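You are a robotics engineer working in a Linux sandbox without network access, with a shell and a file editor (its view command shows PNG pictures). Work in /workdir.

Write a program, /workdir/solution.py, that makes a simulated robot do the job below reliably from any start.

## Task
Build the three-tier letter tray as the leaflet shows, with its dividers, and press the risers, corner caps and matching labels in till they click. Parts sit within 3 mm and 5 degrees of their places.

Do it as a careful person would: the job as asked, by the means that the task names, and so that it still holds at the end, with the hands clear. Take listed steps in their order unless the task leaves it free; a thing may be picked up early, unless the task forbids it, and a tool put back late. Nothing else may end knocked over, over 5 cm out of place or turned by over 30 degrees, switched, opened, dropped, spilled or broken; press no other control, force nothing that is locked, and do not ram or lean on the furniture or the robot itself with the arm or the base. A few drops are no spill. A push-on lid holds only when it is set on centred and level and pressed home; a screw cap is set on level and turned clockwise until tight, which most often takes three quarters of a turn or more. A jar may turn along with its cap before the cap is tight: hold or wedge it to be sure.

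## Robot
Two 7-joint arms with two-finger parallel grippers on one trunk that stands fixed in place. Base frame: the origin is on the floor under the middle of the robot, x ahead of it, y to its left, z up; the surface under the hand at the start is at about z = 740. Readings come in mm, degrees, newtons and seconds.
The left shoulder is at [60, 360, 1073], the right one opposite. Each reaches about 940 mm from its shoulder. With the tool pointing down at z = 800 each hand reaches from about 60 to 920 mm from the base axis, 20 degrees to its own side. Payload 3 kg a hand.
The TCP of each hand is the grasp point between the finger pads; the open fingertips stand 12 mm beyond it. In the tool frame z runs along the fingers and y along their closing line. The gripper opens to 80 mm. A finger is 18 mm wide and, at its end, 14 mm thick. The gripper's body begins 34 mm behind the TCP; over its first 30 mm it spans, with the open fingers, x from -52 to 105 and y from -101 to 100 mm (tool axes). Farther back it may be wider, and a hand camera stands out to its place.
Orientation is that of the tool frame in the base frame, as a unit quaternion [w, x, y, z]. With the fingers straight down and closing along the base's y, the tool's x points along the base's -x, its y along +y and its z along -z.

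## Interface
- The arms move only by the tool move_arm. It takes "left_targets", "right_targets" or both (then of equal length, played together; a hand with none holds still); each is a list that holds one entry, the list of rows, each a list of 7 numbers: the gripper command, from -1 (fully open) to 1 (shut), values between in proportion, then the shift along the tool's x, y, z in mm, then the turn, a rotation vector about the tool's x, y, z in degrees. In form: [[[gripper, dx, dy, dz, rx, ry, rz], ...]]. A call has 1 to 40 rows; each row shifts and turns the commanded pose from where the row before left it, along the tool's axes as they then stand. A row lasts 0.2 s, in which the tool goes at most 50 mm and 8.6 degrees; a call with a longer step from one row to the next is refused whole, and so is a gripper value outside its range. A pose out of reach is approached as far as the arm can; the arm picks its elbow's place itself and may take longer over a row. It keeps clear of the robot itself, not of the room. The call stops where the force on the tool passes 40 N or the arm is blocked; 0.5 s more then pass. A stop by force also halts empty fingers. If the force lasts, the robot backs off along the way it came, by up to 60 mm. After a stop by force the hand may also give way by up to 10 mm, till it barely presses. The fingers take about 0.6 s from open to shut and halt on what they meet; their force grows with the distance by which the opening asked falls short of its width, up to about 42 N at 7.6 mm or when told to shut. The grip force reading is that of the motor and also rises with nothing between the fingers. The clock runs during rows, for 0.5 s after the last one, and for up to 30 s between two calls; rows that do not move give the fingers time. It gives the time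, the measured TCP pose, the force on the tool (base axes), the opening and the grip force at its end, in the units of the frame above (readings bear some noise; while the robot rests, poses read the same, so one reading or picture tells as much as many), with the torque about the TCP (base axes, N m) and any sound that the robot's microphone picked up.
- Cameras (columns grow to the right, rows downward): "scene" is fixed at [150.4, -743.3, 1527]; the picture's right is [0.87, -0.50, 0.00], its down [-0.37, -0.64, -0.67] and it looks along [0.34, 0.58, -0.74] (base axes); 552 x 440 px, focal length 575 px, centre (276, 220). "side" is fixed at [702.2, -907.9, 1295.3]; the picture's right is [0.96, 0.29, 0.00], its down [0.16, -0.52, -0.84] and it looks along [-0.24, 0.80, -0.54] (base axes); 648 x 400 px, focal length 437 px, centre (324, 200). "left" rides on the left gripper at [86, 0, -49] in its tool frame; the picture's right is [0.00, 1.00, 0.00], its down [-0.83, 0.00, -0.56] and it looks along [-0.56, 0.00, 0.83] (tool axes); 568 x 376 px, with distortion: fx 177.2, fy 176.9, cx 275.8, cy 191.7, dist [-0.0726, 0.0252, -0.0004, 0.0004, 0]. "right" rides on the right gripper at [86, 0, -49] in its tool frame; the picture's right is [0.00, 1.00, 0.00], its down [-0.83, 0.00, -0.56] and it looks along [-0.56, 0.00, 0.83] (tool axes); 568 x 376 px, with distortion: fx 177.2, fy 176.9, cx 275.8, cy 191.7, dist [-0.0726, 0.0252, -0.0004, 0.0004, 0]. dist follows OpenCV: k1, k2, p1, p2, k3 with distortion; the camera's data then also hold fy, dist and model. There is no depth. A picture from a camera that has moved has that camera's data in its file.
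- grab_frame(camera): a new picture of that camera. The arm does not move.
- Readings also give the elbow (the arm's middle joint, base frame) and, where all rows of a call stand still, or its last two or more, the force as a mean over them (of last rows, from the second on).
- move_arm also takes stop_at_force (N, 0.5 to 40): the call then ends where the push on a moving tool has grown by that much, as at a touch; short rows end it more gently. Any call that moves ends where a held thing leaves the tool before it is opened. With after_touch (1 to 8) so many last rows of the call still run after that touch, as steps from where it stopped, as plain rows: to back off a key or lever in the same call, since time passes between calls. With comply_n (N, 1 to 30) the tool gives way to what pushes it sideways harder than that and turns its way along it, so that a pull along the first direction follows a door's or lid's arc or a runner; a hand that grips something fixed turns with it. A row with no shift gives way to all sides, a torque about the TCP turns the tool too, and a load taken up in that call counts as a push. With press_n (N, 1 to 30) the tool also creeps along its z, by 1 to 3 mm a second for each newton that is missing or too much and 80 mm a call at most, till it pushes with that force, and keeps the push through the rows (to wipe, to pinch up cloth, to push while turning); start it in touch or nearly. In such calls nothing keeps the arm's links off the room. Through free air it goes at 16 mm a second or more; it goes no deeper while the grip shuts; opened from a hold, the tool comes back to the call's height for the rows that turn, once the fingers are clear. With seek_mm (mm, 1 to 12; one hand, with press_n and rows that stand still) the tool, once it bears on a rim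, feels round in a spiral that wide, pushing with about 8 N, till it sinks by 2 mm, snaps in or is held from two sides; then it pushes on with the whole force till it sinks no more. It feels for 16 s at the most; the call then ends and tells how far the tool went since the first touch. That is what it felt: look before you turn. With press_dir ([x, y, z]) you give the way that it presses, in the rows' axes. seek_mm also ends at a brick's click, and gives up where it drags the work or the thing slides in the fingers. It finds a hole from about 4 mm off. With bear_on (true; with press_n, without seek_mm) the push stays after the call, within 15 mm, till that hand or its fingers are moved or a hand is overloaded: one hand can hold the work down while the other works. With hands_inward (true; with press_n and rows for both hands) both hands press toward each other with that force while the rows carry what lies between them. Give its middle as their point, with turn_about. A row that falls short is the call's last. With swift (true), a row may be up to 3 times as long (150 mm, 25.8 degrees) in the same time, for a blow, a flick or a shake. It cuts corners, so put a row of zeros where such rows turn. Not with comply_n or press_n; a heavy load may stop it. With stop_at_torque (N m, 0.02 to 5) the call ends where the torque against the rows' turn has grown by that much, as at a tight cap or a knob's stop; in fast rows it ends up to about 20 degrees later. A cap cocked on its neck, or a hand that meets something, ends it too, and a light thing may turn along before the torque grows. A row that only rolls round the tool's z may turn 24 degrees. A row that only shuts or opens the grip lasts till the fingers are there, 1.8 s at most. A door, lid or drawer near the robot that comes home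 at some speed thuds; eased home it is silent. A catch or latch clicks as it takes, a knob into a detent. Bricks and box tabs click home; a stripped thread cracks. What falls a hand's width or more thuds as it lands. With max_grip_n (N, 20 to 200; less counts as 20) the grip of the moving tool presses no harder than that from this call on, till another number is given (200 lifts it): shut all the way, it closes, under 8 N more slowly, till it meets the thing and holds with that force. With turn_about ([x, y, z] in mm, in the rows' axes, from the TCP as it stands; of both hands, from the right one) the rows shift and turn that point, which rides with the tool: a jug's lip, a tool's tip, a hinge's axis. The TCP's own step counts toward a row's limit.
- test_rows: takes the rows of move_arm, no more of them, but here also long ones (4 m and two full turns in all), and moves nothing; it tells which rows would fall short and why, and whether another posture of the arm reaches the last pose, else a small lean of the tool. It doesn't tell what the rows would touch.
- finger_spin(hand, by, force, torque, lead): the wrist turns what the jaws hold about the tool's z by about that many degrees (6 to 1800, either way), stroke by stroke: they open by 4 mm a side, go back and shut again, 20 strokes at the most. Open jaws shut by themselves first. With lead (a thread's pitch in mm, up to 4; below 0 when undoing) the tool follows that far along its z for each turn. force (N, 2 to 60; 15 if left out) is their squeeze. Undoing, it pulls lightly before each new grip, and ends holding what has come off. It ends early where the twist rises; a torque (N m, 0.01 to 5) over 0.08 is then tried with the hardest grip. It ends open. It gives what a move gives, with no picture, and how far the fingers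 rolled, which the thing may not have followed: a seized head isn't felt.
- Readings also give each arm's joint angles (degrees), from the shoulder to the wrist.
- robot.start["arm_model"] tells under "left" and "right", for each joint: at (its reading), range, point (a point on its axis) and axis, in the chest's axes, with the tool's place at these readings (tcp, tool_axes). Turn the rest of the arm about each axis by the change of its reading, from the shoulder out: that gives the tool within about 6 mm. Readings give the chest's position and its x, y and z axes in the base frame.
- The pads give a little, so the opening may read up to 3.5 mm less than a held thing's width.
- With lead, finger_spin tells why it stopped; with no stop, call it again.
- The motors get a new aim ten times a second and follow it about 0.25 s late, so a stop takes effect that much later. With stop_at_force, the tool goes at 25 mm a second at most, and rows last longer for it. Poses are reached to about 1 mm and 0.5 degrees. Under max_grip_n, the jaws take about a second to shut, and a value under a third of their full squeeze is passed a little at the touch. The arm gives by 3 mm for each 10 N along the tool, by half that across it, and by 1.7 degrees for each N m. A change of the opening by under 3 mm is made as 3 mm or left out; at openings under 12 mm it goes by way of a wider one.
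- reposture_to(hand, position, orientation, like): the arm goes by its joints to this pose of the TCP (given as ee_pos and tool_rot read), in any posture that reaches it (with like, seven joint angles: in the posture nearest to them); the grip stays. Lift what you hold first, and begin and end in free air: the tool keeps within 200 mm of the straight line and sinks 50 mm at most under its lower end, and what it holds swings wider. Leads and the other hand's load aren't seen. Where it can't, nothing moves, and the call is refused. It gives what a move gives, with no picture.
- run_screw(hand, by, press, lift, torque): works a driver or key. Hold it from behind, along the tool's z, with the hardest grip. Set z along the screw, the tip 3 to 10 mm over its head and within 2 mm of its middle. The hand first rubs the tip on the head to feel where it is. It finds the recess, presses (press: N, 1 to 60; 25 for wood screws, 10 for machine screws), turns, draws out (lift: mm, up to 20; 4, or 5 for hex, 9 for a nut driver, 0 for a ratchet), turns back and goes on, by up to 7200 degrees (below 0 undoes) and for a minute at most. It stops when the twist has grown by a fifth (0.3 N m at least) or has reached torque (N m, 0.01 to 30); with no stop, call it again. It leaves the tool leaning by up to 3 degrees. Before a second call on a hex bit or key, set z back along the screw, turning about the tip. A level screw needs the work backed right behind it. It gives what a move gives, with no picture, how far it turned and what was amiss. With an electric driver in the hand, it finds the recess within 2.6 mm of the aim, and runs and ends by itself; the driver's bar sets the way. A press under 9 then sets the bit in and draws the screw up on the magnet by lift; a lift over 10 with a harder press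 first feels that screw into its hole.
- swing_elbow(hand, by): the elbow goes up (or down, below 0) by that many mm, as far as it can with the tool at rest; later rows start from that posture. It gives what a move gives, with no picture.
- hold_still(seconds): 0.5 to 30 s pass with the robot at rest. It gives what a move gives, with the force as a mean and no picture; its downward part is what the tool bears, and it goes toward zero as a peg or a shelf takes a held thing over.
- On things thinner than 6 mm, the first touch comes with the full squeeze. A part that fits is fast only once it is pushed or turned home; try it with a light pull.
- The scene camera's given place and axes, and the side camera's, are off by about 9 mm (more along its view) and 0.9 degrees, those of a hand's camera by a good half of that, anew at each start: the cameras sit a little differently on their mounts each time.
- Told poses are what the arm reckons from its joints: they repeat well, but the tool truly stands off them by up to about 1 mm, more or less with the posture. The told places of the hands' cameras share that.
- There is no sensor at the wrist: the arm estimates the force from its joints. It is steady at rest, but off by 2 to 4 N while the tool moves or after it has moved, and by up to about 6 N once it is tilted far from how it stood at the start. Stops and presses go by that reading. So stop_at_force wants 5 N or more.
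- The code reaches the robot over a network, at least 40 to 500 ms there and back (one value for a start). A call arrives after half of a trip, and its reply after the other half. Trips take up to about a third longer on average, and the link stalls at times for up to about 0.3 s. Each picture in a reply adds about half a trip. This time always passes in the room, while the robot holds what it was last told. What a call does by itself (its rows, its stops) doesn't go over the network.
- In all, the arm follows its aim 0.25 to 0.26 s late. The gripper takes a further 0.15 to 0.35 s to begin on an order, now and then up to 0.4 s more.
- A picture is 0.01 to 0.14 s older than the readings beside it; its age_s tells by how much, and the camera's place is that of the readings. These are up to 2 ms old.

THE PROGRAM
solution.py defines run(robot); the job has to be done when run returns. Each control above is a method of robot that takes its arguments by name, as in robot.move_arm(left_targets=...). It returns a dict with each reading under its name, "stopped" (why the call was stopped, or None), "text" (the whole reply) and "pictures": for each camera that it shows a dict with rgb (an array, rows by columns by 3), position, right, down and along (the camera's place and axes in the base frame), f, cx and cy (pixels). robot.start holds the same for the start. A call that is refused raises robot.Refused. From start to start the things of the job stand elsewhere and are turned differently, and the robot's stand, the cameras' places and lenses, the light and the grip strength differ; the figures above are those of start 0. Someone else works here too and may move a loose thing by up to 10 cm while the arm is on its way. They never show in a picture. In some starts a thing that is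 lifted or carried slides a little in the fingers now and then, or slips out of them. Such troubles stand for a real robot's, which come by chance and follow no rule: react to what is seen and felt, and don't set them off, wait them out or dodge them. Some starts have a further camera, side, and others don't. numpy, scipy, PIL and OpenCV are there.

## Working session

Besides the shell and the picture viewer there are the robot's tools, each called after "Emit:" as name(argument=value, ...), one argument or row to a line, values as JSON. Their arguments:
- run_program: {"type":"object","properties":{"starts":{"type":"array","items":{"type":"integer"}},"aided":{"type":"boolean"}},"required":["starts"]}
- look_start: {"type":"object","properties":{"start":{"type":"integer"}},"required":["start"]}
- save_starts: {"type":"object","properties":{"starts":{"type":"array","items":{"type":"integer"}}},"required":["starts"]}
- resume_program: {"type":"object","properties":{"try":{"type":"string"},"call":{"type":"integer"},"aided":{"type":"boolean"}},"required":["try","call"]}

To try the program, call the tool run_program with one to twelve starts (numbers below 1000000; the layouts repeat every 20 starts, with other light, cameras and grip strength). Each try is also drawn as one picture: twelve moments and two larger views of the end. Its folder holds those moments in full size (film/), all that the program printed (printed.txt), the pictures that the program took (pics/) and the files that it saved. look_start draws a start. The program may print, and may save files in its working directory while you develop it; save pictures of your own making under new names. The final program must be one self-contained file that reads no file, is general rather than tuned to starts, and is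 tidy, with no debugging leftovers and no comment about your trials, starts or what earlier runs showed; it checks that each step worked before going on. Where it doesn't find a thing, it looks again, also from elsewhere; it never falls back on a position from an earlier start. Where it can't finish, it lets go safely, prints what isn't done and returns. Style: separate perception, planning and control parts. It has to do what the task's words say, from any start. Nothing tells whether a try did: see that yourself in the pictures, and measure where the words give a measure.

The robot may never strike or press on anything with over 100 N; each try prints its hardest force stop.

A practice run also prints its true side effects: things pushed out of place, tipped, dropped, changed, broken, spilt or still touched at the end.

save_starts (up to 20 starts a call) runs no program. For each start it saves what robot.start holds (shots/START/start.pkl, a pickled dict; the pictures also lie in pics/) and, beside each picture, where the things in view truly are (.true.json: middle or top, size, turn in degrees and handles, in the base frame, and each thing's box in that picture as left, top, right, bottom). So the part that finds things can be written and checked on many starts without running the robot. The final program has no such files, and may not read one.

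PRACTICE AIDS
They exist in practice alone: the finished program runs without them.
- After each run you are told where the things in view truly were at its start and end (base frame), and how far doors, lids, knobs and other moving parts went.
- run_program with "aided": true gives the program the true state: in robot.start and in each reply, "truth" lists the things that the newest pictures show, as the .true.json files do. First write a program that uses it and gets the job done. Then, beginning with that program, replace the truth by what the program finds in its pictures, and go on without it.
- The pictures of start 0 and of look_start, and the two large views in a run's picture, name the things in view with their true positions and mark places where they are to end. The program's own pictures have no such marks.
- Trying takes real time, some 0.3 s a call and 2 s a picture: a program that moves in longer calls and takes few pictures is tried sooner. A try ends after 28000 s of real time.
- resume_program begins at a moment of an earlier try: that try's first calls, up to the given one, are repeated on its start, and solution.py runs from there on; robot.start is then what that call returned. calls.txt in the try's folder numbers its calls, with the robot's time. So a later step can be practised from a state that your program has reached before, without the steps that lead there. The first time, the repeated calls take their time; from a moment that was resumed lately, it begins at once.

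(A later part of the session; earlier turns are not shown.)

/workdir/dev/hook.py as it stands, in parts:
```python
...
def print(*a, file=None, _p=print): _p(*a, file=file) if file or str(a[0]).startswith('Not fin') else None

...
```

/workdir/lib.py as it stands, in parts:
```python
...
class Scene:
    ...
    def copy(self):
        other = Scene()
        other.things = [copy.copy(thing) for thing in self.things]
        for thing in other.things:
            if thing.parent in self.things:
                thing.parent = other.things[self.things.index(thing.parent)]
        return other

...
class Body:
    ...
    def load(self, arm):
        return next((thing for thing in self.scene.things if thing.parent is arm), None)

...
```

Emit:
run_program(
  starts=[541,542,543,544,545,546,547,548,549,550,551,552],
)

```text
start 541: the program ran to its end; ended at 1161 s after 656 calls; force stops 0; side effects: none; picture: runs/043_start541/film.png
truly, at the start (base frame, mm): teal letter tray middle [490.0, 20.0, 756.0], turned -90.0 degrees; orange letter tray middle [467.0, 446.0, 755.0], turned -110.0 degrees; cream letter tray middle [506.0, -344.0, 755.0], turned -84.0 degrees; tray divider middle [528.0, 227.0, 765.0], turned 0.0 degrees; tray divider middle [528.0, -187.0, 765.0], turned 0.0 degrees; aluminium riser middle [325.0, 173.0, 777.0], turned -90.0 degrees; aluminium riser middle [325.0, -133.0, 777.0], turned -90.0 degrees; aluminium riser middle [375.0, 173.0, 777.0], turned -90.0 degrees; aluminium riser middle [375.0, -133.0, 777.0], turned -90.0 degrees; teal label tab middle [322.0, 227.0, 760.0], turned 0.0 degrees; aluminium riser middle [425.0, 173.0, 777.0], turned -90.0 degrees; aluminium riser middle [425.0, -133.0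, 777.0], turned -90.0 degrees; aluminium riser middle [475.0, 173.0, 777.0], turned -90.0 degrees; aluminium riser middle [475.0, -133.0, 777.0], turned -90.0 degrees; orange label tab middle [322.0, -187.0, 760.0], turned 0.0 degrees; corner cap middle [445.0, 277.0, 749.0], turned 25.0 degrees
truly, at the end (base frame, mm): teal letter tray middle [488.0, 21.0, 756.0], turned -91.0 degrees; orange letter tray middle [489.0, 20.0, 829.0], turned -91.0 degrees; cream letter tray middle [489.0, 20.0, 901.0], turned -91.0 degrees; tray divider middle [464.0, 21.0, 909.0], turned -91.0 degrees; tray divider middle [534.0, 20.0, 909.0], turned 89.0 degrees; aluminium riser middle [592.0, 107.0, 795.0], turned 30.0 degrees; aluminium riser middle [593.0, 107.0, 867.0], turned -90.0 degrees; aluminium riser middle [396.0, 110.0, 795.0], turned -106.0 degrees; aluminium riser middle [591.0, -69.0, 867.0], turned 43.0 degrees; teal label tab middle [378.0, 22.0, 762.0], turned -91.0 degrees; aluminium riser middle [397.0, 110.0, 867.0], turned -46.0 degrees; aluminium riser middle [394.0, -66.0, 795.0], turned -122.0 degrees; aluminium riser middle [395.0, -66.0, 867.0], turned 164.0 degrees; aluminium riser middle [590.0, -69.0, 795.0], turned 43.0 degrees; orange label tab middle [378.0, 22.0, 834.0], turned 89.0 degrees; corner cap middle [593.0, 107.0, 918.0], turned 70.0 degrees

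start 542: the program ran to its end; ended at 1226 s after 672 calls; force stops 0; side effects: none; picture: runs/043_start542/film.png
truly, at the start (base frame, mm): teal letter tray middle [490.0, 70.0, 756.0], turned -90.0 degrees; orange letter tray middle [507.0, 461.0, 755.0], turned -162.0 degrees; cream letter tray middle [503.0, -370.0, 755.0], turned 7.0 degrees; tray divider middle [534.0, 269.0, 765.0], turned -4.0 degrees; tray divider middle [528.0, -137.0, 765.0], turned 0.0 degrees; aluminium riser middle [327.0, 229.0, 777.0], turned -94.0 degrees; aluminium riser middle [325.0, -83.0, 777.0], turned -90.0 degrees; aluminium riser middle [377.0, 225.0, 777.0], turned -94.0 degrees; aluminium riser middle [375.0, -83.0, 777.0], turned -90.0 degrees; teal label tab middle [328.0, 283.0, 760.0], turned -4.0 degrees; aluminium riser middle [427.0, 222.0, 777.0], turned -94.0 degrees; aluminium riser middle [425.0, -83.0, 777.0], turned -90.0 degrees; aluminium riser middle [477.0, 218.0, 777.0], turned -94.0 degrees; aluminium riser middle [475.0, -83.0, 777.0], turned -90.0 degrees; orange label tab middle [322.0, -137.0, 760.0], turned 0.0 degrees; corner cap middle [527.0, 215.0, 756.0], turned -94.0 degrees
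truly, at the end (base frame, mm): teal letter tray middle [489.0, 73.0, 756.0], turned -92.0 degrees; orange letter tray middle [490.0, 73.0, 829.0], turned -92.0 degrees; cream letter tray middle [491.0, 73.0, 901.0], turned -92.0 degrees; tray divider middle [466.0, 74.0, 909.0], turned -92.0 degrees; tray divider middle [536.0, 71.0, 909.0], turned 88.0 degrees; aluminium riser middle [596.0, 157.0, 795.0], turned -107.0 degrees; aluminium riser middle [596.0, 157.0, 867.0], turned -107.0 degrees; aluminium riser middle [393.0, -12.0, 795.0], turned -153.0 degrees; aluminium riser middle [590.0, -19.0, 867.0], turned 58.0 degrees; teal label tab middle [379.0, 77.0, 762.0], turned -92.0 degrees; aluminium riser middle [400.0, 164.0, 795.0], turned 148.0 degrees; aluminium riser middle [401.0, 164.0, 867.0], turned -92.0 degrees; aluminium riser middle [589.0, -19.0, 795.0], turned -153.0 degrees; aluminium riser middle [394.0, -11.0, 867.0], turned 177.0 degrees; orange label tab middle [380.0, 77.0, 834.0], turned 88.0 degrees; corner cap middle [401.0, 165.0, 918.0], turned -16.0 degrees
riser: the cap is not where it was

start 543: the program ran to its end; ended at 1387 s after 808 calls; force stops 0; side effects: none; picture: runs/043_start543/film.png
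truly, at the start (base frame, mm): teal letter tray middle [527.0, -24.0, 756.0], turned -93.0 degrees; orange letter tray middle [647.0, 389.0, 755.0], turned -72.0 degrees; cream letter tray middle [476.0, -473.0, 755.0], turned 113.0 degrees; tray divider middle [589.0, 171.0, 765.0], turned 0.0 degrees; tray divider middle [582.0, -226.0, 765.0], turned 0.0 degrees; aluminium riser middle [386.0, 119.0, 777.0], turned -90.0 degrees; aluminium riser middle [380.0, -172.0, 777.0], turned -90.0 degrees; aluminium riser middle [436.0, 118.0, 777.0], turned -90.0 degrees; aluminium riser middle [430.0, -172.0, 777.0], turned -90.0 degrees; teal label tab middle [383.0, 173.0, 760.0], turned 0.0 degrees; aluminium riser middle [486.0, 118.0, 777.0], turned -90.0 degrees; aluminium riser middle [480.0, -172.0, 777.0], turned -90.0 degrees; aluminium riser middle [536.0, 117.0, 777.0], turned -90.0 degrees; aluminium riser middle [530.0, -172.0, 777.0], turned -90.0 degrees; orange label tab middle [376.0, -226.0, 760.0], turned 0.0 degrees; corner cap middle [552.0, 211.0, 749.0], turned 59.0 degrees
truly, at the end (base frame, mm): teal letter tray middle [525.0, -23.0, 756.0], turned -93.0 degrees; orange letter tray middle [525.0, -23.0, 829.0], turned -93.0 degrees; cream letter tray middle [526.0, -23.0, 901.0], turned -93.0 degrees; tray divider middle [571.0, -26.0, 909.0], turned -93.0 degrees; tray divider middle [501.0, -21.0, 909.0], turned 87.0 degrees; aluminium riser middle [633.0, 59.0, 795.0], turned 26.0 degrees; aluminium riser middle [634.0, 59.0, 867.0], turned 56.0 degrees; aluminium riser middle [623.0, -116.0, 795.0], turned 26.0 degrees; aluminium riser middle [624.0, -116.0, 867.0], turned -109.0 degrees; teal label tab middle [415.0, -16.0, 762.0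], turned -93.0 degrees; aluminium riser middle [437.0, 70.0, 795.0], turned -109.0 degrees; aluminium riser middle [428.0, -105.0, 867.0], turned -64.0 degrees; aluminium riser middle [427.0, -105.0, 795.0], turned -107.0 degrees; aluminium riser middle [438.0, 71.0, 867.0], turned 12.0 degrees; orange label tab middle [415.0, -16.0, 834.0], turned 87.0 degrees; corner cap middle [624.0, -117.0, 918.0], turned 85.0 degrees

start 544: the program ran to its end; ended at 1091 s after 596 calls; force stops 0; side effects: none; picture: runs/043_start544/film.png
truly, at the start (base frame, mm): teal letter tray middle [490.0, 70.0, 756.0], turned -90.0 degrees; orange letter tray middle [493.0, 456.0, 755.0], turned -92.0 degrees; cream letter tray middle [458.0, -336.0, 755.0], turned -7.0 degrees; tray divider middle [534.0, 260.0, 765.0], turned 1.0 degrees; tray divider middle [528.0, -137.0, 765.0], turned 0.0 degrees; aluminium riser middle [332.0, 202.0, 777.0], turned -89.0 degrees; aluminium riser middle [325.0, -83.0, 777.0], turned -90.0 degrees; aluminium riser middle [382.0, 203.0, 777.0], turned -89.0 degrees; aluminium riser middle [375.0, -83.0, 777.0], turned -90.0 degrees; teal label tab middle [328.0, 256.0, 760.0], turned 1.0 degrees; aluminium riser middle [432.0, 204.0, 777.0], turned -89.0 degrees; aluminium riser middle [425.0, -83.0, 777.0], turned -90.0 degrees; aluminium riser middle [482.0, 205.0, 777.0], turned -89.0 degrees; aluminium riser middle [475.0, -83.0, 777.0], turned -90.0 degrees; orange label tab middle [322.0, -137.0, 760.0], turned 0.0 degrees; corner cap middle [524.0, 324.0, 749.0], turned -96.0 degrees
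truly, at the end (base frame, mm): teal letter tray middle [484.0, 71.0, 756.0], turned -91.0 degrees; orange letter tray middle [484.0, 72.0, 829.0], turned -91.0 degrees; cream letter tray middle [485.0, 72.0, 901.0], turned -91.0 degrees; tray divider middle [530.0, 71.0, 909.0], turned -91.0 degrees; tray divider middle [460.0, 73.0, 909.0], turned 89.0 degrees; aluminium riser middle [588.0, 158.0, 795.0], turned 44.0 degrees; aluminium riser middle [589.0, 158.0, 867.0], turned 104.0 degrees; aluminium riser middle [586.0, -18.0, 795.0], turned 135.0 degrees; aluminium riser middle [586.0, -18.0, 867.0], turned -92.0 degrees; teal label tab middle [374.0, 73.0, 762.0], turned -90.0 degrees; aluminium riser middle [392.0, 161.0, 795.0], turned -90.0 degrees; aluminium riser middle [393.0, 161.0, 867.0], turned -91.0 degrees; aluminium riser middle [390.0, -15.0, 795.0], turned -166.0 degrees; aluminium riser middle [390.0, -15.0, 867.0], turned -136.0 degrees; orange label tab middle [374.0, 73.0, 834.0], turned 89.0 degrees; corner cap middle [589.0, 158.0, 918.0], turned 173.0 degrees

start 545: the program ran to its end; ended at 1363 s after 744 calls; force stops 0; side effects: none; picture: runs/043_start545/film.png
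truly, at the start (base frame, mm): teal letter tray middle [490.0, 20.0, 756.0], turned -90.0 degrees; orange letter tray middle [479.0, 436.0, 755.0], turned 33.0 degrees; cream letter tray middle [410.0, -366.0, 755.0], turned -74.0 degrees; tray divider middle [534.0, 208.0, 765.0], turned -2.0 degrees; tray divider middle [528.0, -187.0, 765.0], turned 0.0 degrees; aluminium riser middle [330.0, 161.0, 777.0], turned -92.0 degrees; aluminium riser middle [325.0, -133.0, 777.0], turned -90.0 degrees; aluminium riser middle [380.0, 159.0, 777.0], turned -92.0 degrees; aluminium riser middle [375.0, -133.0, 777.0], turned -90.0 degrees; teal label tab middle [328.0, 215.0, 760.0], turned -2.0 degrees; aluminium riser middle [430.0, 158.0, 777.0], turned -92.0 degrees; aluminium riser middle [425.0, -133.0, 777.0], turned -90.0 degrees; aluminium riser middle [480.0, 156.0, 777.0], turned -92.0 degrees; aluminium riser middle [475.0, -133.0, 777.0], turned -90.0 degrees; orange label tab middle [322.0, -187.0, 760.0], turned 0.0 degrees; corner cap middle [440.0, 257.0, 749.0], turned -40.0 degrees
truly, at the end (base frame, mm): teal letter tray middle [490.0, 22.0, 756.0], turned -91.0 degrees; orange letter tray middle [490.0, 22.0, 829.0], turned -91.0 degrees; cream letter tray middle [491.0, 22.0, 901.0], turned -91.0 degrees; tray divider middle [536.0, 20.0, 909.0], turned -91.0 degrees; tray divider middle [466.0, 23.0, 909.0], turned 89.0 degrees; aluminium riser middle [595.0, 107.0, 795.0], turned 25.0 degrees; aluminium riser middle [596.0, 107.0, 867.0], turned -125.0 degrees; aluminium riser middle [591.0, -69.0, 795.0], turned -122.0 degrees; aluminium riser middle [592.0, -68.0, 867.0], turned 43.0 degrees; teal label tab middle [380.0, 24.0, 762.0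], turned -91.0 degrees; aluminium riser middle [399.0, 112.0, 795.0], turned -47.0 degrees; aluminium riser middle [400.0, 112.0, 867.0], turned -91.0 degrees; aluminium riser middle [395.0, -64.0, 795.0], turned 13.0 degrees; aluminium riser middle [396.0, -64.0, 867.0], turned 179.0 degrees; orange label tab middle [380.0, 24.0, 834.0], turned 89.0 degrees; corner cap middle [592.0, -69.0, 918.0], turned -161.0 degrees
cap: the cap is not where it was
cream label: the cream label is awry in the fingers

start 546: the program ran to its end; ended at 1153 s after 623 calls; force stops 0; side effects: none; picture: runs/043_start546/film.png
truly, at the start (base frame, mm): teal letter tray middle [490.0, 20.0, 756.0], turned -87.0 degrees; orange letter tray middle [504.0, 480.0, 755.0], turned 130.0 degrees; cream letter tray middle [439.0, -376.0, 755.0], turned 74.0 degrees; tray divider middle [527.0, 230.0, 765.0], turned 1.0 degrees; tray divider middle [528.0, -187.0, 765.0], turned 0.0 degrees; aluminium riser middle [325.0, 174.0, 777.0], turned -89.0 degrees; aluminium riser middle [325.0, -133.0, 777.0], turned -90.0 degrees; aluminium riser middle [375.0, 174.0, 777.0], turned -89.0 degrees; aluminium riser middle [375.0, -133.0, 777.0], turned -90.0 degrees; teal label tab middle [321.0, 228.0, 760.0], turned 1.0 degrees; aluminium riser middle [425.0, 175.0, 777.0], turned -89.0 degrees; aluminium riser middle [425.0, -133.0, 777.0], turned -90.0 degrees; aluminium riser middle [475.0, 176.0, 777.0], turned -89.0 degrees; aluminium riser middle [475.0, -133.0, 777.0], turned -90.0 degrees; orange label tab middle [322.0, -187.0, 760.0], turned 0.0 degrees; corner cap middle [454.0, 285.0, 749.0], turned 38.0 degrees
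truly, at the end (base frame, mm): teal letter tray middle [489.0, 20.0, 756.0], turned -86.0 degrees; orange letter tray middle [490.0, 20.0, 829.0], turned -86.0 degrees; cream letter tray middle [490.0, 20.0, 901.0], turned -87.0 degrees; tray divider middle [465.0, 19.0, 909.0], turned -87.0 degrees; tray divider middle [535.0, 24.0, 909.0], turned 93.0 degrees; aluminium riser middle [587.0, 114.0, 795.0], turned 33.0 degrees; aluminium riser middle [587.0, 114.0, 867.0], turned 64.0 degrees; aluminium riser middle [391.0, 102.0, 795.0], turned -86.0 degrees; aluminium riser middle [598.0, -61.0, 867.0], turned 48.0 degrees; teal label tab middle [379.0, 13.0, 762.0], turned -86.0 degrees; aluminium riser middle [392.0, 102.0, 867.0], turned -162.0 degrees; aluminium riser middle [402.0, -74.0, 795.0], turned -57.0 degrees; aluminium riser middle [403.0, -74.0, 867.0], turned 168.0 degrees; aluminium riser middle [598.0, -62.0, 795.0], turned -87.0 degrees; orange label tab middle [380.0, 13.0, 834.0], turned 93.0 degrees; corner cap middle [392.0, 103.0, 918.0], turned -49.0 degrees

start 547: the program ran to its end; ended at 1149 s after 619 calls; force stops 0; side effects: none; picture: runs/043_start547/film.png
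truly, at the start (base frame, mm): teal letter tray middle [485.0, -39.0, 756.0], turned -91.0 degrees; orange letter tray middle [587.0, 362.0, 755.0], turned 69.0 degrees; cream letter tray middle [487.0, -444.0, 755.0], turned 92.0 degrees; tray divider middle [528.0, 177.0, 765.0], turned 0.0 degrees; tray divider middle [528.0, -237.0, 765.0], turned 0.0 degrees; aluminium riser middle [325.0, 123.0, 777.0], turned -90.0 degrees; aluminium riser middle [325.0, -183.0, 777.0], turned -90.0 degrees; aluminium riser middle [375.0, 123.0, 777.0], turned -90.0 degrees; aluminium riser middle [375.0, -183.0, 777.0], turned -90.0 degrees; teal label tab middle [322.0, 177.0, 760.0], turned 0.0 degrees; aluminium riser middle [425.0, 123.0, 777.0], turned -90.0 degrees; aluminium riser middle [425.0, -183.0, 777.0], turned -90.0 degrees; aluminium riser middle [475.0, 123.0, 777.0], turned -90.0 degrees; aluminium riser middle [475.0, -183.0, 777.0], turned -90.0 degrees; orange label tab middle [322.0, -237.0, 760.0], turned 0.0 degrees; corner cap middle [525.0, 123.0, 756.0], turned -90.0 degrees
truly, at the end (base frame, mm): teal letter tray middle [484.0, -39.0, 756.0], turned -91.0 degrees; orange letter tray middle [484.0, -39.0, 829.0], turned -91.0 degrees; cream letter tray middle [484.0, -39.0, 901.0], turned -91.0 degrees; tray divider middle [459.0, -39.0, 909.0], turned -91.0 degrees; tray divider middle [529.0, -39.0, 909.0], turned 89.0 degrees; aluminium riser middle [588.0, 47.0, 795.0], turned 28.0 degrees; aluminium riser middle [589.0, 47.0, 867.0], turned 90.0 degrees; aluminium riser middle [392.0, 51.0, 795.0], turned -121.0 degrees; aluminium riser middle [585.0, -129.0, 795.0], turned 150.0 degrees; teal label tab middle [373.0, -37.0, 762.0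], turned -90.0 degrees; aluminium riser middle [390.0, -126.0, 867.0], turned 150.0 degrees; aluminium riser middle [389.0, -125.0, 795.0], turned -60.0 degrees; aluminium riser middle [393.0, 50.0, 867.0], turned -150.0 degrees; aluminium riser middle [586.0, -129.0, 867.0], turned -16.0 degrees; orange label tab middle [374.0, -37.0, 834.0], turned 89.0 degrees; corner cap middle [392.0, 50.0, 918.0], turned 179.0 degrees

start 548: the program ran to its end; ended at 1330 s after 759 calls; force stops 0; side effects: none; picture: runs/043_start548/film.png
truly, at the start (base frame, mm): teal letter tray middle [490.0, 70.0, 756.0], turned -90.0 degrees; orange letter tray middle [511.0, 505.0, 755.0], turned 71.0 degrees; cream letter tray middle [427.0, -389.0, 755.0], turned 121.0 degrees; tray divider middle [528.0, 277.0, 765.0], turned 0.0 degrees; tray divider middle [528.0, -137.0, 765.0], turned 0.0 degrees; aluminium riser middle [325.0, 223.0, 777.0], turned -90.0 degrees; aluminium riser middle [325.0, -83.0, 777.0], turned -90.0 degrees; aluminium riser middle [375.0, 223.0, 777.0], turned -90.0 degrees; aluminium riser middle [375.0, -83.0, 777.0], turned -90.0 degrees; teal label tab middle [322.0, 277.0, 760.0], turned 0.0 degrees; aluminium riser middle [425.0, 223.0, 777.0], turned -90.0 degrees; aluminium riser middle [425.0, -83.0, 777.0], turned -90.0 degrees; aluminium riser middle [475.0, 223.0, 777.0], turned -90.0 degrees; aluminium riser middle [475.0, -83.0, 777.0], turned -90.0 degrees; orange label tab middle [322.0, -137.0, 760.0], turned 0.0 degrees; corner cap middle [508.0, 322.0, 749.0], turned -95.0 degrees
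truly, at the end (base frame, mm): teal letter tray middle [490.0, 74.0, 756.0], turned -93.0 degrees; orange letter tray middle [491.0, 75.0, 829.0], turned -93.0 degrees; cream letter tray middle [491.0, 75.0, 901.0], turned -93.0 degrees; tray divider middle [466.0, 76.0, 909.0], turned -93.0 degrees; tray divider middle [536.0, 73.0, 909.0], turned 87.0 degrees; aluminium riser middle [597.0, 157.0, 795.0], turned -77.0 degrees; aluminium riser middle [393.0, -9.0, 795.0], turned -137.0 degrees; aluminium riser middle [589.0, -18.0, 795.0], turned 27.0 degrees; aluminium riser middle [590.0, -18.0, 867.0], turned -93.0 degrees; teal label tab middle [380.0, 80.0, 762.0], turned -93.0 degrees; aluminium riser middle [401.0, 167.0, 795.0], turned -108.0 degrees; aluminium riser middle [402.0, 167.0, 867.0], turned -92.0 degrees; aluminium riser middle [598.0, 158.0, 867.0], turned -18.0 degrees; aluminium riser middle [394.0, -9.0, 867.0], turned 178.0 degrees; orange label tab middle [380.0, 80.0, 834.0], turned 87.0 degrees; corner cap middle [394.0, -9.0, 918.0], turned 90.0 degrees
cap: the cap is not where it was

start 549: the program ran to its end; ended at 1274 s after 649 calls; force stops 0; side effects: none; picture: runs/043_start549/film.png
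truly, at the start (base frame, mm): teal letter tray middle [490.0, -30.0, 756.0], turned -90.0 degrees; orange letter tray middle [457.0, 380.0, 755.0], turned 120.0 degrees; cream letter tray middle [470.0, -436.0, 755.0], turned -2.0 degrees; tray divider middle [529.0, 162.0, 765.0], turned -2.0 degrees; tray divider middle [528.0, -237.0, 765.0], turned 0.0 degrees; aluminium riser middle [324.0, 115.0, 777.0], turned -92.0 degrees; aluminium riser middle [325.0, -183.0, 777.0], turned -90.0 degrees; aluminium riser middle [374.0, 113.0, 777.0], turned -92.0 degrees; aluminium riser middle [375.0, -183.0, 777.0], turned -90.0 degrees; teal label tab middle [323.0, 169.0, 760.0], turned -2.0 degrees; aluminium riser middle [424.0, 112.0, 777.0], turned -92.0 degrees; aluminium riser middle [425.0, -183.0, 777.0], turned -90.0 degrees; aluminium riser middle [474.0, 110.0, 777.0], turned -92.0 degrees; aluminium riser middle [475.0, -183.0, 777.0], turned -90.0 degrees; orange label tab middle [322.0, -237.0, 760.0], turned 0.0 degrees; corner cap middle [524.0, 109.0, 756.0], turned -92.0 degrees
truly, at the end (base frame, mm): teal letter tray middle [487.0, -30.0, 756.0], turned -90.0 degrees; orange letter tray middle [487.0, -30.0, 829.0], turned -90.0 degrees; cream letter tray middle [488.0, -30.0, 901.0], turned -90.0 degrees; tray divider middle [533.0, -30.0, 909.0], turned -90.0 degrees; tray divider middle [463.0, -29.0, 909.0], turned 90.0 degrees; aluminium riser middle [590.0, 58.0, 795.0], turned -107.0 degrees; aluminium riser middle [591.0, 58.0, 867.0], turned 59.0 degrees; aluminium riser middle [589.0, -118.0, 795.0], turned -76.0 degrees; aluminium riser middle [590.0, -118.0, 867.0], turned -91.0 degrees; teal label tab middle [376.0, -29.0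, 762.0], turned -90.0 degrees; aluminium riser middle [393.0, -117.0, 795.0], turned -180.0 degrees; aluminium riser middle [395.0, 59.0, 867.0], turned -150.0 degrees; aluminium riser middle [394.0, 59.0, 795.0], turned -119.0 degrees; aluminium riser middle [394.0, -117.0, 867.0], turned 180.0 degrees; orange label tab middle [377.0, -29.0, 834.0], turned 90.0 degrees; corner cap middle [396.0, 59.0, 918.0], turned 179.0 degrees
cap: the cap is not where it was

start 550: the program ran to its end; ended at 1362 s after 717 calls; force stops 0; side effects: none; picture: runs/043_start550/film.png
truly, at the start (base frame, mm): teal letter tray middle [519.0, 16.0, 756.0], turned -81.0 degrees; orange letter tray middle [577.0, 415.0, 755.0], turned -109.0 degrees; cream letter tray middle [432.0, -450.0, 755.0], turned -8.0 degrees; tray divider middle [528.0, 227.0, 765.0], turned 0.0 degrees; tray divider middle [528.0, -187.0, 765.0], turned 0.0 degrees; aluminium riser middle [325.0, 173.0, 777.0], turned -90.0 degrees; aluminium riser middle [325.0, -133.0, 777.0], turned -90.0 degrees; aluminium riser middle [375.0, 173.0, 777.0], turned -90.0 degrees; aluminium riser middle [375.0, -133.0, 777.0], turned -90.0 degrees; teal label tab middle [322.0, 227.0, 760.0], turned 0.0 degrees; aluminium riser middle [425.0, 173.0, 777.0], turned -90.0 degrees; aluminium riser middle [425.0, -133.0, 777.0], turned -90.0 degrees; aluminium riser middle [475.0, 173.0, 777.0], turned -90.0 degrees; aluminium riser middle [475.0, -133.0, 777.0], turned -90.0 degrees; orange label tab middle [322.0, -187.0, 760.0], turned 0.0 degrees; corner cap middle [507.0, 255.0, 749.0], turned -63.0 degrees
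truly, at the end (base frame, mm): teal letter tray middle [515.0, 10.0, 756.0], turned -79.0 degrees; orange letter tray middle [516.0, 11.0, 829.0], turned -79.0 degrees; cream letter tray middle [516.0, 11.0, 901.0], turned -79.0 degrees; tray divider middle [491.0, 6.0, 909.0], turned -79.0 degrees; tray divider middle [560.0, 21.0, 909.0], turned 101.0 degrees; aluminium riser middle [599.0, 117.0, 795.0], turned 41.0 degrees; aluminium riser middle [600.0, 117.0, 867.0], turned -140.0 degrees; aluminium riser middle [634.0, -55.0, 867.0], turned 131.0 degrees; aluminium riser middle [441.0, -94.0, 795.0], turned -79.0 degrees; teal label tab middle [407.0, -11.0, 762.0], turned -79.0 degrees; aluminium riser middle [407.0, 79.0, 867.0], turned -139.0 degrees; aluminium riser middle [634.0, -56.0, 795.0], turned -108.0 degrees; aluminium riser middle [442.0, -94.0, 867.0], turned 176.0 degrees; aluminium riser middle [407.0, 78.0, 795.0], turned -19.0 degrees; orange label tab middle [407.0, -11.0, 834.0], turned 101.0 degrees; corner cap middle [634.0, -55.0, 918.0], turned -157.0 degrees
orange tray: the orange tray is not where it was
cap: the cap is not where it was

start 551: the program ran to its end; ended at 1035 s after 608 calls; force stops 0; side effects: none; picture: runs/043_start551/film.png
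truly, at the start (base frame, mm): teal letter tray middle [465.0, 23.0, 756.0], turned -83.0 degrees; orange letter tray middle [439.0, 442.0, 755.0], turned -103.0 degrees; cream letter tray middle [419.0, -373.0, 755.0], turned -68.0 degrees; tray divider middle [528.0, 227.0, 765.0], turned 0.0 degrees; tray divider middle [528.0, -187.0, 765.0], turned 0.0 degrees; aluminium riser middle [325.0, 173.0, 777.0], turned -90.0 degrees; aluminium riser middle [325.0, -133.0, 777.0], turned -90.0 degrees; aluminium riser middle [375.0, 173.0, 777.0], turned -90.0 degrees; aluminium riser middle [375.0, -133.0, 777.0], turned -90.0 degrees; teal label tab middle [322.0, 227.0, 760.0], turned 0.0 degrees; aluminium riser middle [425.0, 173.0, 777.0], turned -90.0 degrees; aluminium riser middle [425.0, -133.0, 777.0], turned -90.0 degrees; aluminium riser middle [475.0, 173.0, 777.0], turned -90.0 degrees; aluminium riser middle [475.0, -133.0, 777.0], turned -90.0 degrees; orange label tab middle [322.0, -187.0, 760.0], turned 0.0 degrees; corner cap middle [525.0, 173.0, 756.0], turned -90.0 degrees
truly, at the end (base frame, mm): teal letter tray middle [463.0, 23.0, 756.0], turned -83.0 degrees; orange letter tray middle [463.0, 23.0, 829.0], turned -83.0 degrees; cream letter tray middle [463.0, 22.0, 901.0], turned -83.0 degrees; tray divider middle [508.0, 28.0, 909.0], turned -83.0 degrees; tray divider middle [438.0, 20.0, 909.0], turned 97.0 degrees; aluminium riser middle [555.0, 123.0, 795.0], turned -99.0 degrees; aluminium riser middle [555.0, 123.0, 867.0], turned -127.0 degrees; aluminium riser middle [360.0, 99.0, 867.0], turned -53.0 degrees; aluminium riser middle [381.0, -75.0, 795.0], turned -68.0 degrees; teal label tab middle [353.0, 10.0, 762.0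], turned -83.0 degrees; aluminium riser middle [381.0, -76.0, 867.0], turned 172.0 degrees; aluminium riser middle [576.0, -52.0, 867.0], turned -143.0 degrees; aluminium riser middle [360.0, 100.0, 795.0], turned -158.0 degrees; aluminium riser middle [576.0, -51.0, 795.0], turned 51.0 degrees; orange label tab middle [353.0, 10.0, 834.0], turned 97.0 degrees; corner cap middle [360.0, 98.0, 918.0], turned -158.0 degrees

start 552: the program ran to its end; ended at 1094 s after 616 calls; force stops 0; side effects: none; picture: runs/043_start552/film.png
truly, at the start (base frame, mm): teal letter tray middle [461.0, 18.0, 756.0], turned -94.0 degrees; orange letter tray middle [531.0, 455.0, 755.0], turned -140.0 degrees; cream letter tray middle [431.0, -371.0, 755.0], turned -15.0 degrees; tray divider middle [532.0, 222.0, 765.0], turned -1.0 degrees; tray divider middle [528.0, -187.0, 765.0], turned 0.0 degrees; aluminium riser middle [328.0, 172.0, 777.0], turned -91.0 degrees; aluminium riser middle [325.0, -133.0, 777.0], turned -90.0 degrees; aluminium riser middle [378.0, 171.0, 777.0], turned -91.0 degrees; aluminium riser middle [375.0, -133.0, 777.0], turned -90.0 degrees; teal label tab middle [326.0, 226.0, 760.0], turned -1.0 degrees; aluminium riser middle [428.0, 170.0, 777.0], turned -91.0 degrees; aluminium riser middle [425.0, -133.0, 777.0], turned -90.0 degrees; aluminium riser middle [478.0, 169.0, 777.0], turned -91.0 degrees; aluminium riser middle [475.0, -133.0, 777.0], turned -90.0 degrees; orange label tab middle [322.0, -187.0, 760.0], turned 0.0 degrees; corner cap middle [484.0, 257.0, 749.0], turned 141.0 degrees
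truly, at the end (base frame, mm): teal letter tray middle [458.0, 21.0, 756.0], turned -98.0 degrees; orange letter tray middle [459.0, 21.0, 829.0], turned -98.0 degrees; cream letter tray middle [459.0, 22.0, 901.0], turned -98.0 degrees; tray divider middle [434.0, 25.0, 909.0], turned -98.0 degrees; tray divider middle [504.0, 16.0, 909.0], turned 82.0 degrees; aluminium riser middle [572.0, 95.0, 795.0], turned -111.0 degrees; aluminium riser middle [355.0, -54.0, 795.0], turned 174.0 degrees; aluminium riser middle [549.0, -80.0, 795.0], turned 98.0 degrees; aluminium riser middle [549.0, -80.0, 867.0], turned -113.0 degrees; teal label tab middle [349.0, 36.0, 762.0], turned -98.0 degrees; aluminium riser middle [378.0, 121.0, 795.0], turned 67.0 degrees; aluminium riser middle [355.0, -53.0, 867.0], turned -173.0 degrees; aluminium riser middle [573.0, 95.0, 867.0], turned -24.0 degrees; aluminium riser middle [378.0, 121.0, 867.0], turned -82.0 degrees; orange label tab middle [349.0, 36.0, 834.0], turned 82.0 degrees; corner cap middle [573.0, 95.0, 918.0], turned 73.0 degrees
orange tray: the part slipped out of the fingers
```

```bash
cd /workdir; cat ends.py; python3 ends.py 043
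```

```text
import sys,glob,cv2,numpy as np,os
ims=[]
for d in sorted(glob.glob(f'runs/{sys.argv[1]}_start*')):
    fs=sorted(glob.glob(d+'/pics/*.png'),key=lambda f:int(os.path.basename(f).split('_')[0]))
    im=cv2.imread(fs[int(sys.argv[2]) if len(sys.argv)>2 else -1])[10:330,30:540].copy()
    cv2.putText(im,d[-3:],(4,20),0,0.7,(0,255,255),2); ims.append(im)
while len(ims)%3: ims.append(0*ims[0])
cv2.imwrite('v/ends.png',np.vstack([np.hstack(ims[i:i+3]) for i in range(0,len(ims),3)]))
```

View /workdir/v/ends.png

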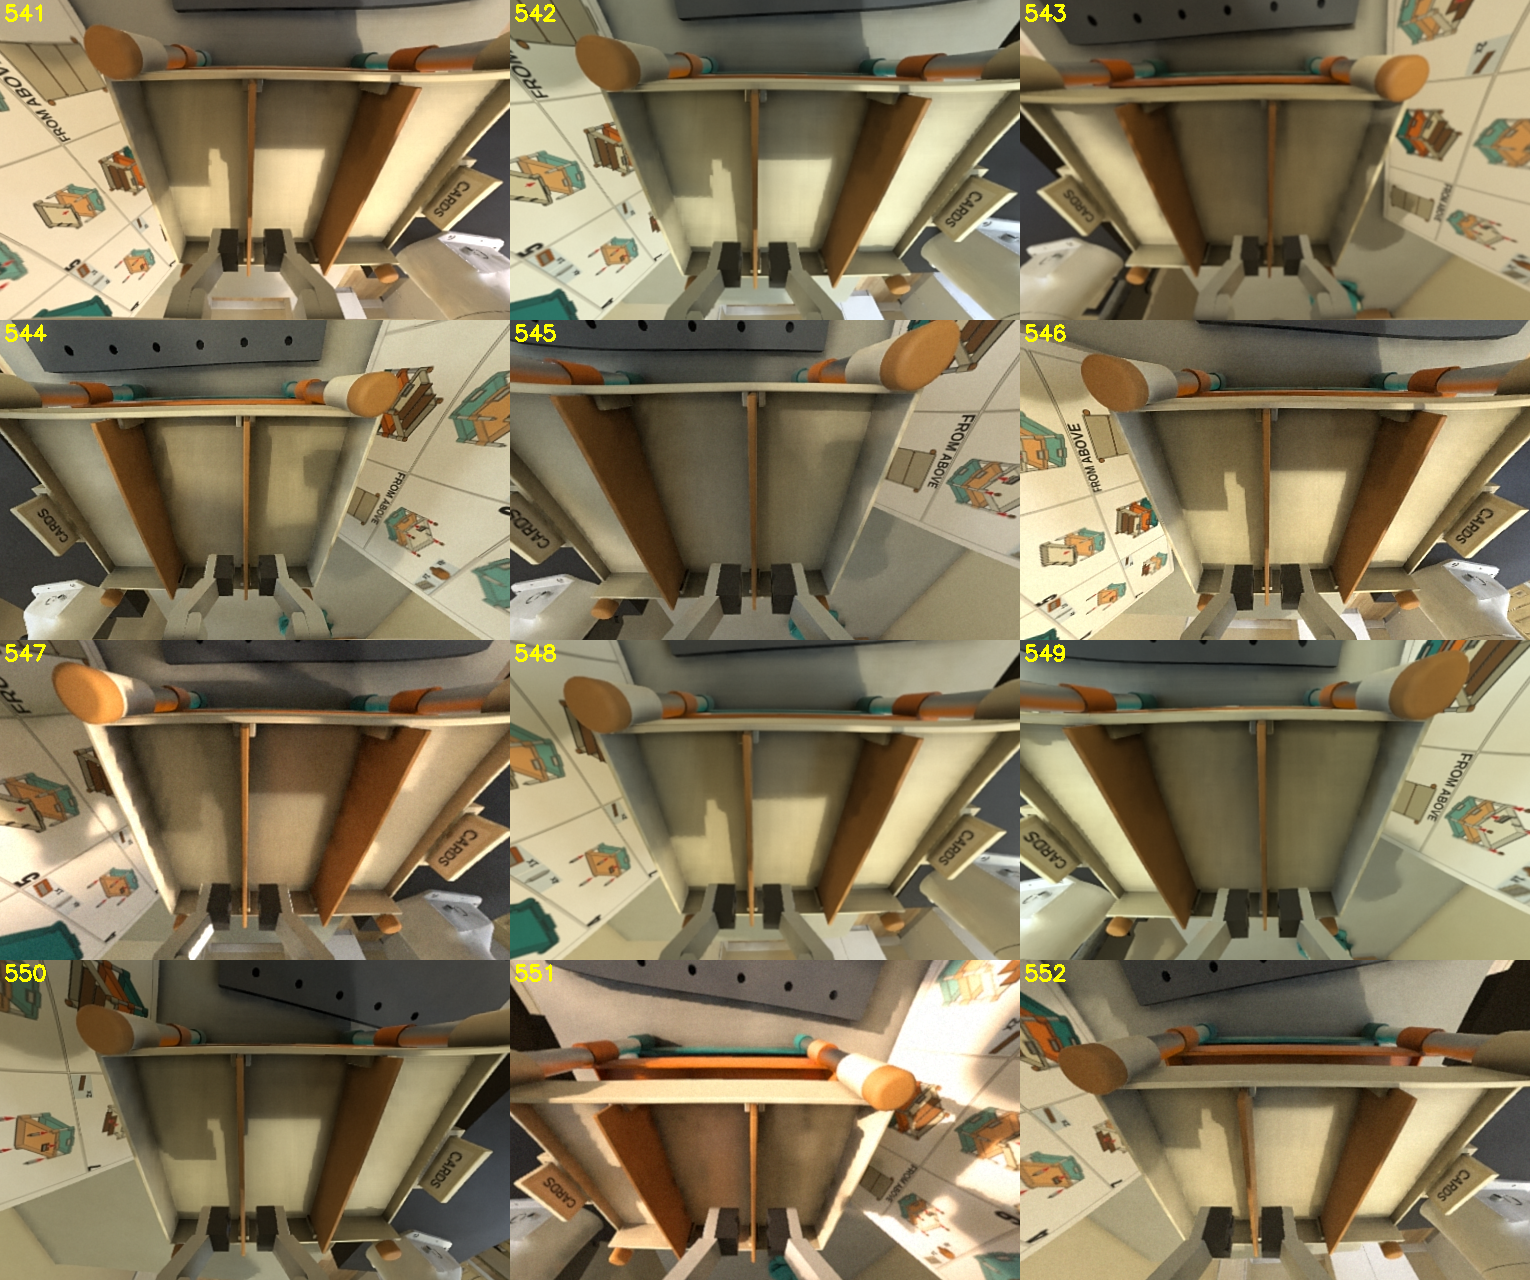

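```bash
cd /workdir && cat > ends2.py <<'E'
import sys,glob,cv2,numpy as np
ims=[]
for d in sorted(glob.glob(f'runs/{sys.argv[1]}_start*')):
    im=cv2.imread(sorted(glob.glob(d+'/film/*.png'))[-1])
    h,w=im.shape[:2]
    im=cv2.resize(im[int(h*.18):int(h*.78),int(w*.2):int(w*.7)],(480,360),interpolation=cv2.INTER_CUBIC)
    cv2.putText(im,d[-3:],(4,20),0,0.7,(0,255,255),2); ims.append(im)
while len(ims)%3: ims.append(0*ims[0])
cv2.imwrite('v/ends2.png',np.vstack([np.hstack(ims[i:i+3]) for i in range(0,len(ims),3)]))
E
python3 ends2.py 043
```

```text
(no output)
```

View /workdir/v/ends2.png

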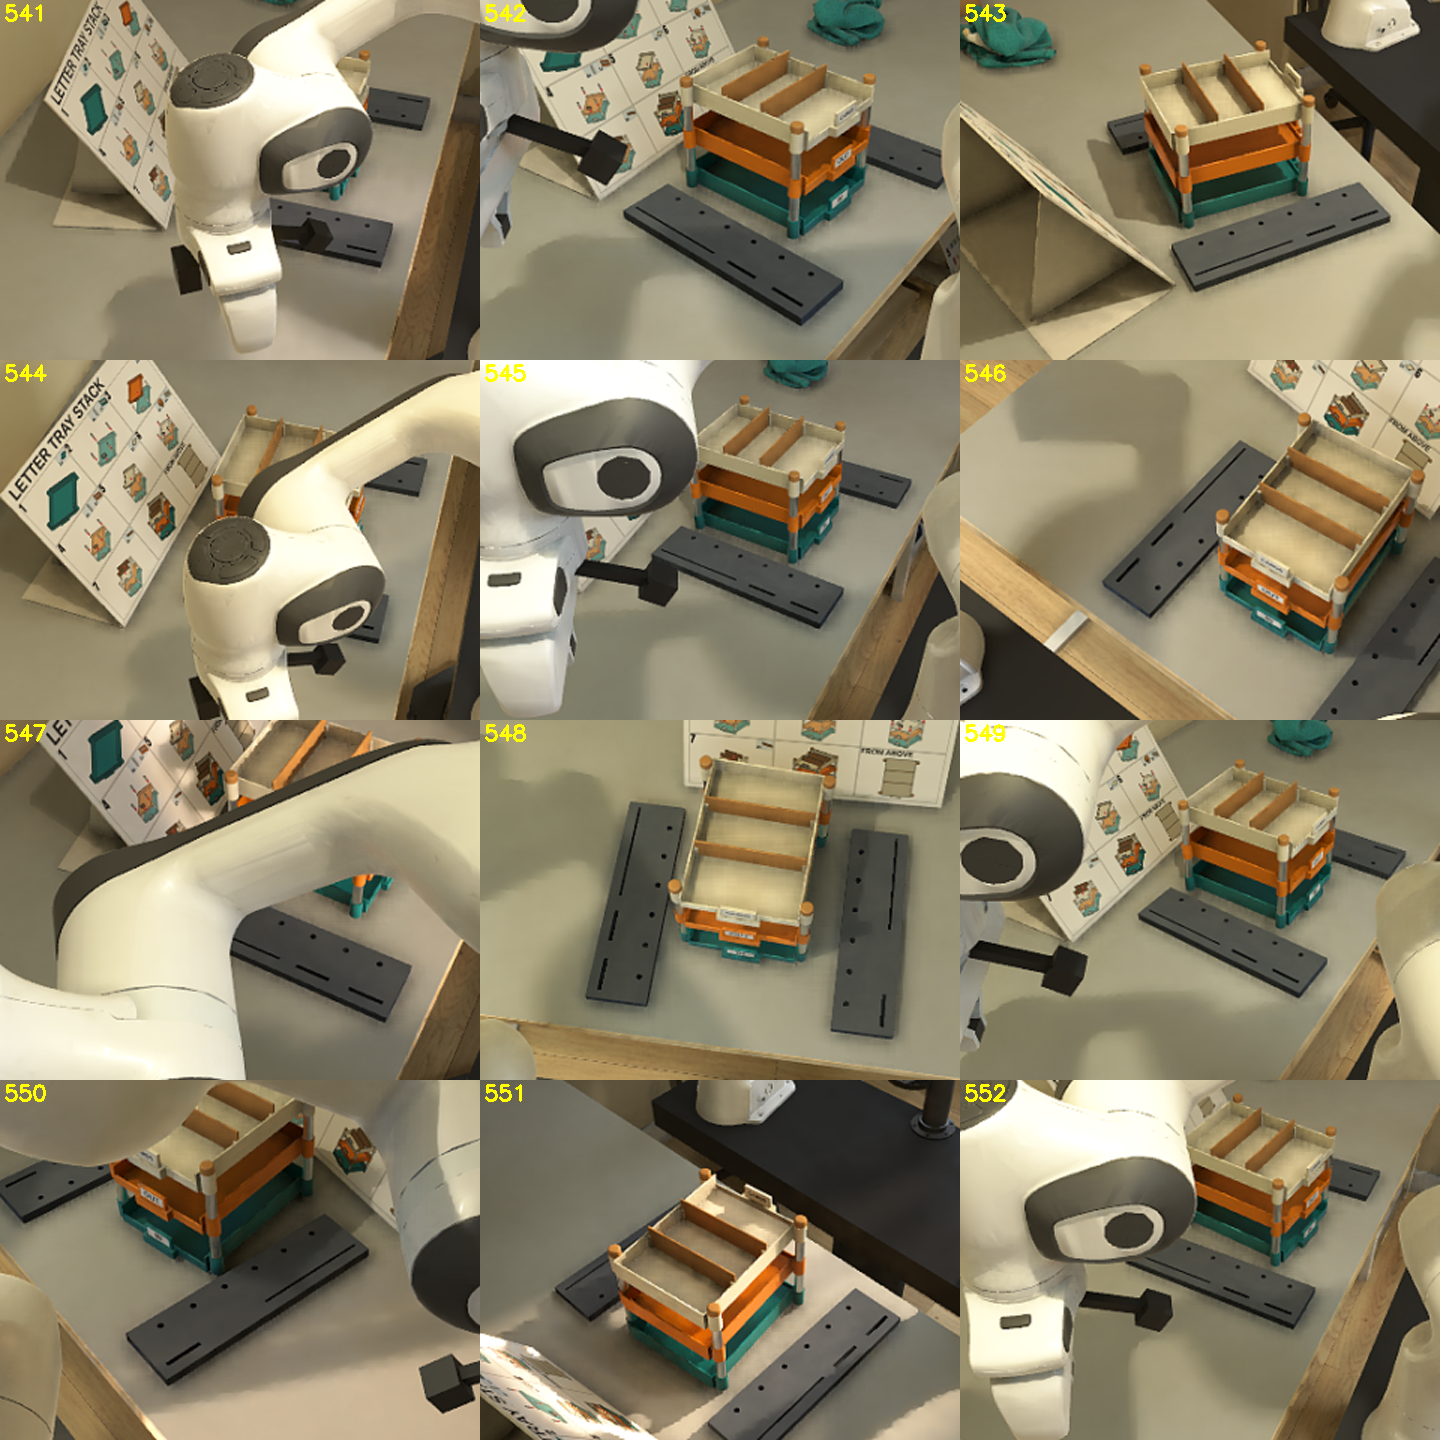

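```bash
cd /workdir && ls runs/043_start548/pics | head -6; cat runs/043_start548/pics/$(ls runs/043_start548/pics | grep json | sed -n 10p); cat > t133.py <<'E'
import glob,json,os,cv2,numpy as np
rows=[]
for s in (542,545,548,549,550):
    fs=sorted(glob.glob(f'runs/043_start{s}/pics/*.json'),key=lambda f:int(os.path.basename(f).split('_')[0]))
    P=[]
    for f in fs:
        j=json.load(open(f))
        P.append((os.path.basename(f)[:-5],np.round(j['position']).astype(int).tolist()))
    hi=[i for i,(n,p) in enumerate(P) if p[2]>1060 and i>14]
    print(s,[(i,P[i][0]) for i in hi])
E
python3 t133.py
```

```text
000_left.json
000_left.png
000_right.json
000_right.png
000_scene.json
000_scene.png
{"position": [468.7, -449.0, 1059.1], "right": [-0.003, 1.0, -0.0006], "down": [0.9689, 0.003, 0.2472], "along": [0.2472, 0.0001, -0.969], "f": 177.2, "cx": 275.8, "cy": 191.7, "fy": 176.9, "dist": [-0.0726, 0.0252, -0.0004, 0.0004, 0], "model": "radial", "age_s": 0.039}542 []
545 [(58, '476_left')]
548 [(83, '656_right')]
549 [(68, '579_left')]
550 []
```

```bash
cd /workdir && cat > t133.py <<'E'
import glob,json,os,cv2,numpy as np
rows=[]
for s in (542,545,548,549,550):
    fs=sorted(glob.glob(f'runs/043_start{s}/pics/*.json'),key=lambda f:int(os.path.basename(f).split('_')[0]))
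    P=[]
    for f in fs:
        j=json.load(open(f))
        P.append((f[:-5],np.round(j.get('position',[0,0,0])).astype(int).tolist()))
    z=[p[2] for _,p in P]
    hits=[i for i in range(15,len(P)-2) if abs(z[i]-1060)<4 and abs(z[i+1]-1040)<4 and abs(z[i+2]-1020)<4]
    print(s,[(os.path.basename(P[i][0]),P[i-1][1]) for i in hits])
    for i in hits:
        ims=[]
        for k in (i-1,i+3,i+4):
            im=cv2.imread(P[k][0]+'.png')[60:360,110:450].copy()
            cv2.putText(im,f'{s} {os.path.basename(P[k][0])}',(4,20),0,0.6,(0,255,255),2); ims.append(im)
        rows.append(np.hstack(ims))
cv2.imwrite('v/caps.png',np.vstack(rows))
E
python3 t133.py
```

```text
542 [('078_right', [425, -123, 856])]
545 [('476_left', [440, 345, 834])]
548 [('602_left', [507, 407, 835])]
549 [('579_left', [550, 203, 804])]
550 [('283_left', [514, 521, 866]), ('638_right', [523, -227, 825])]
```

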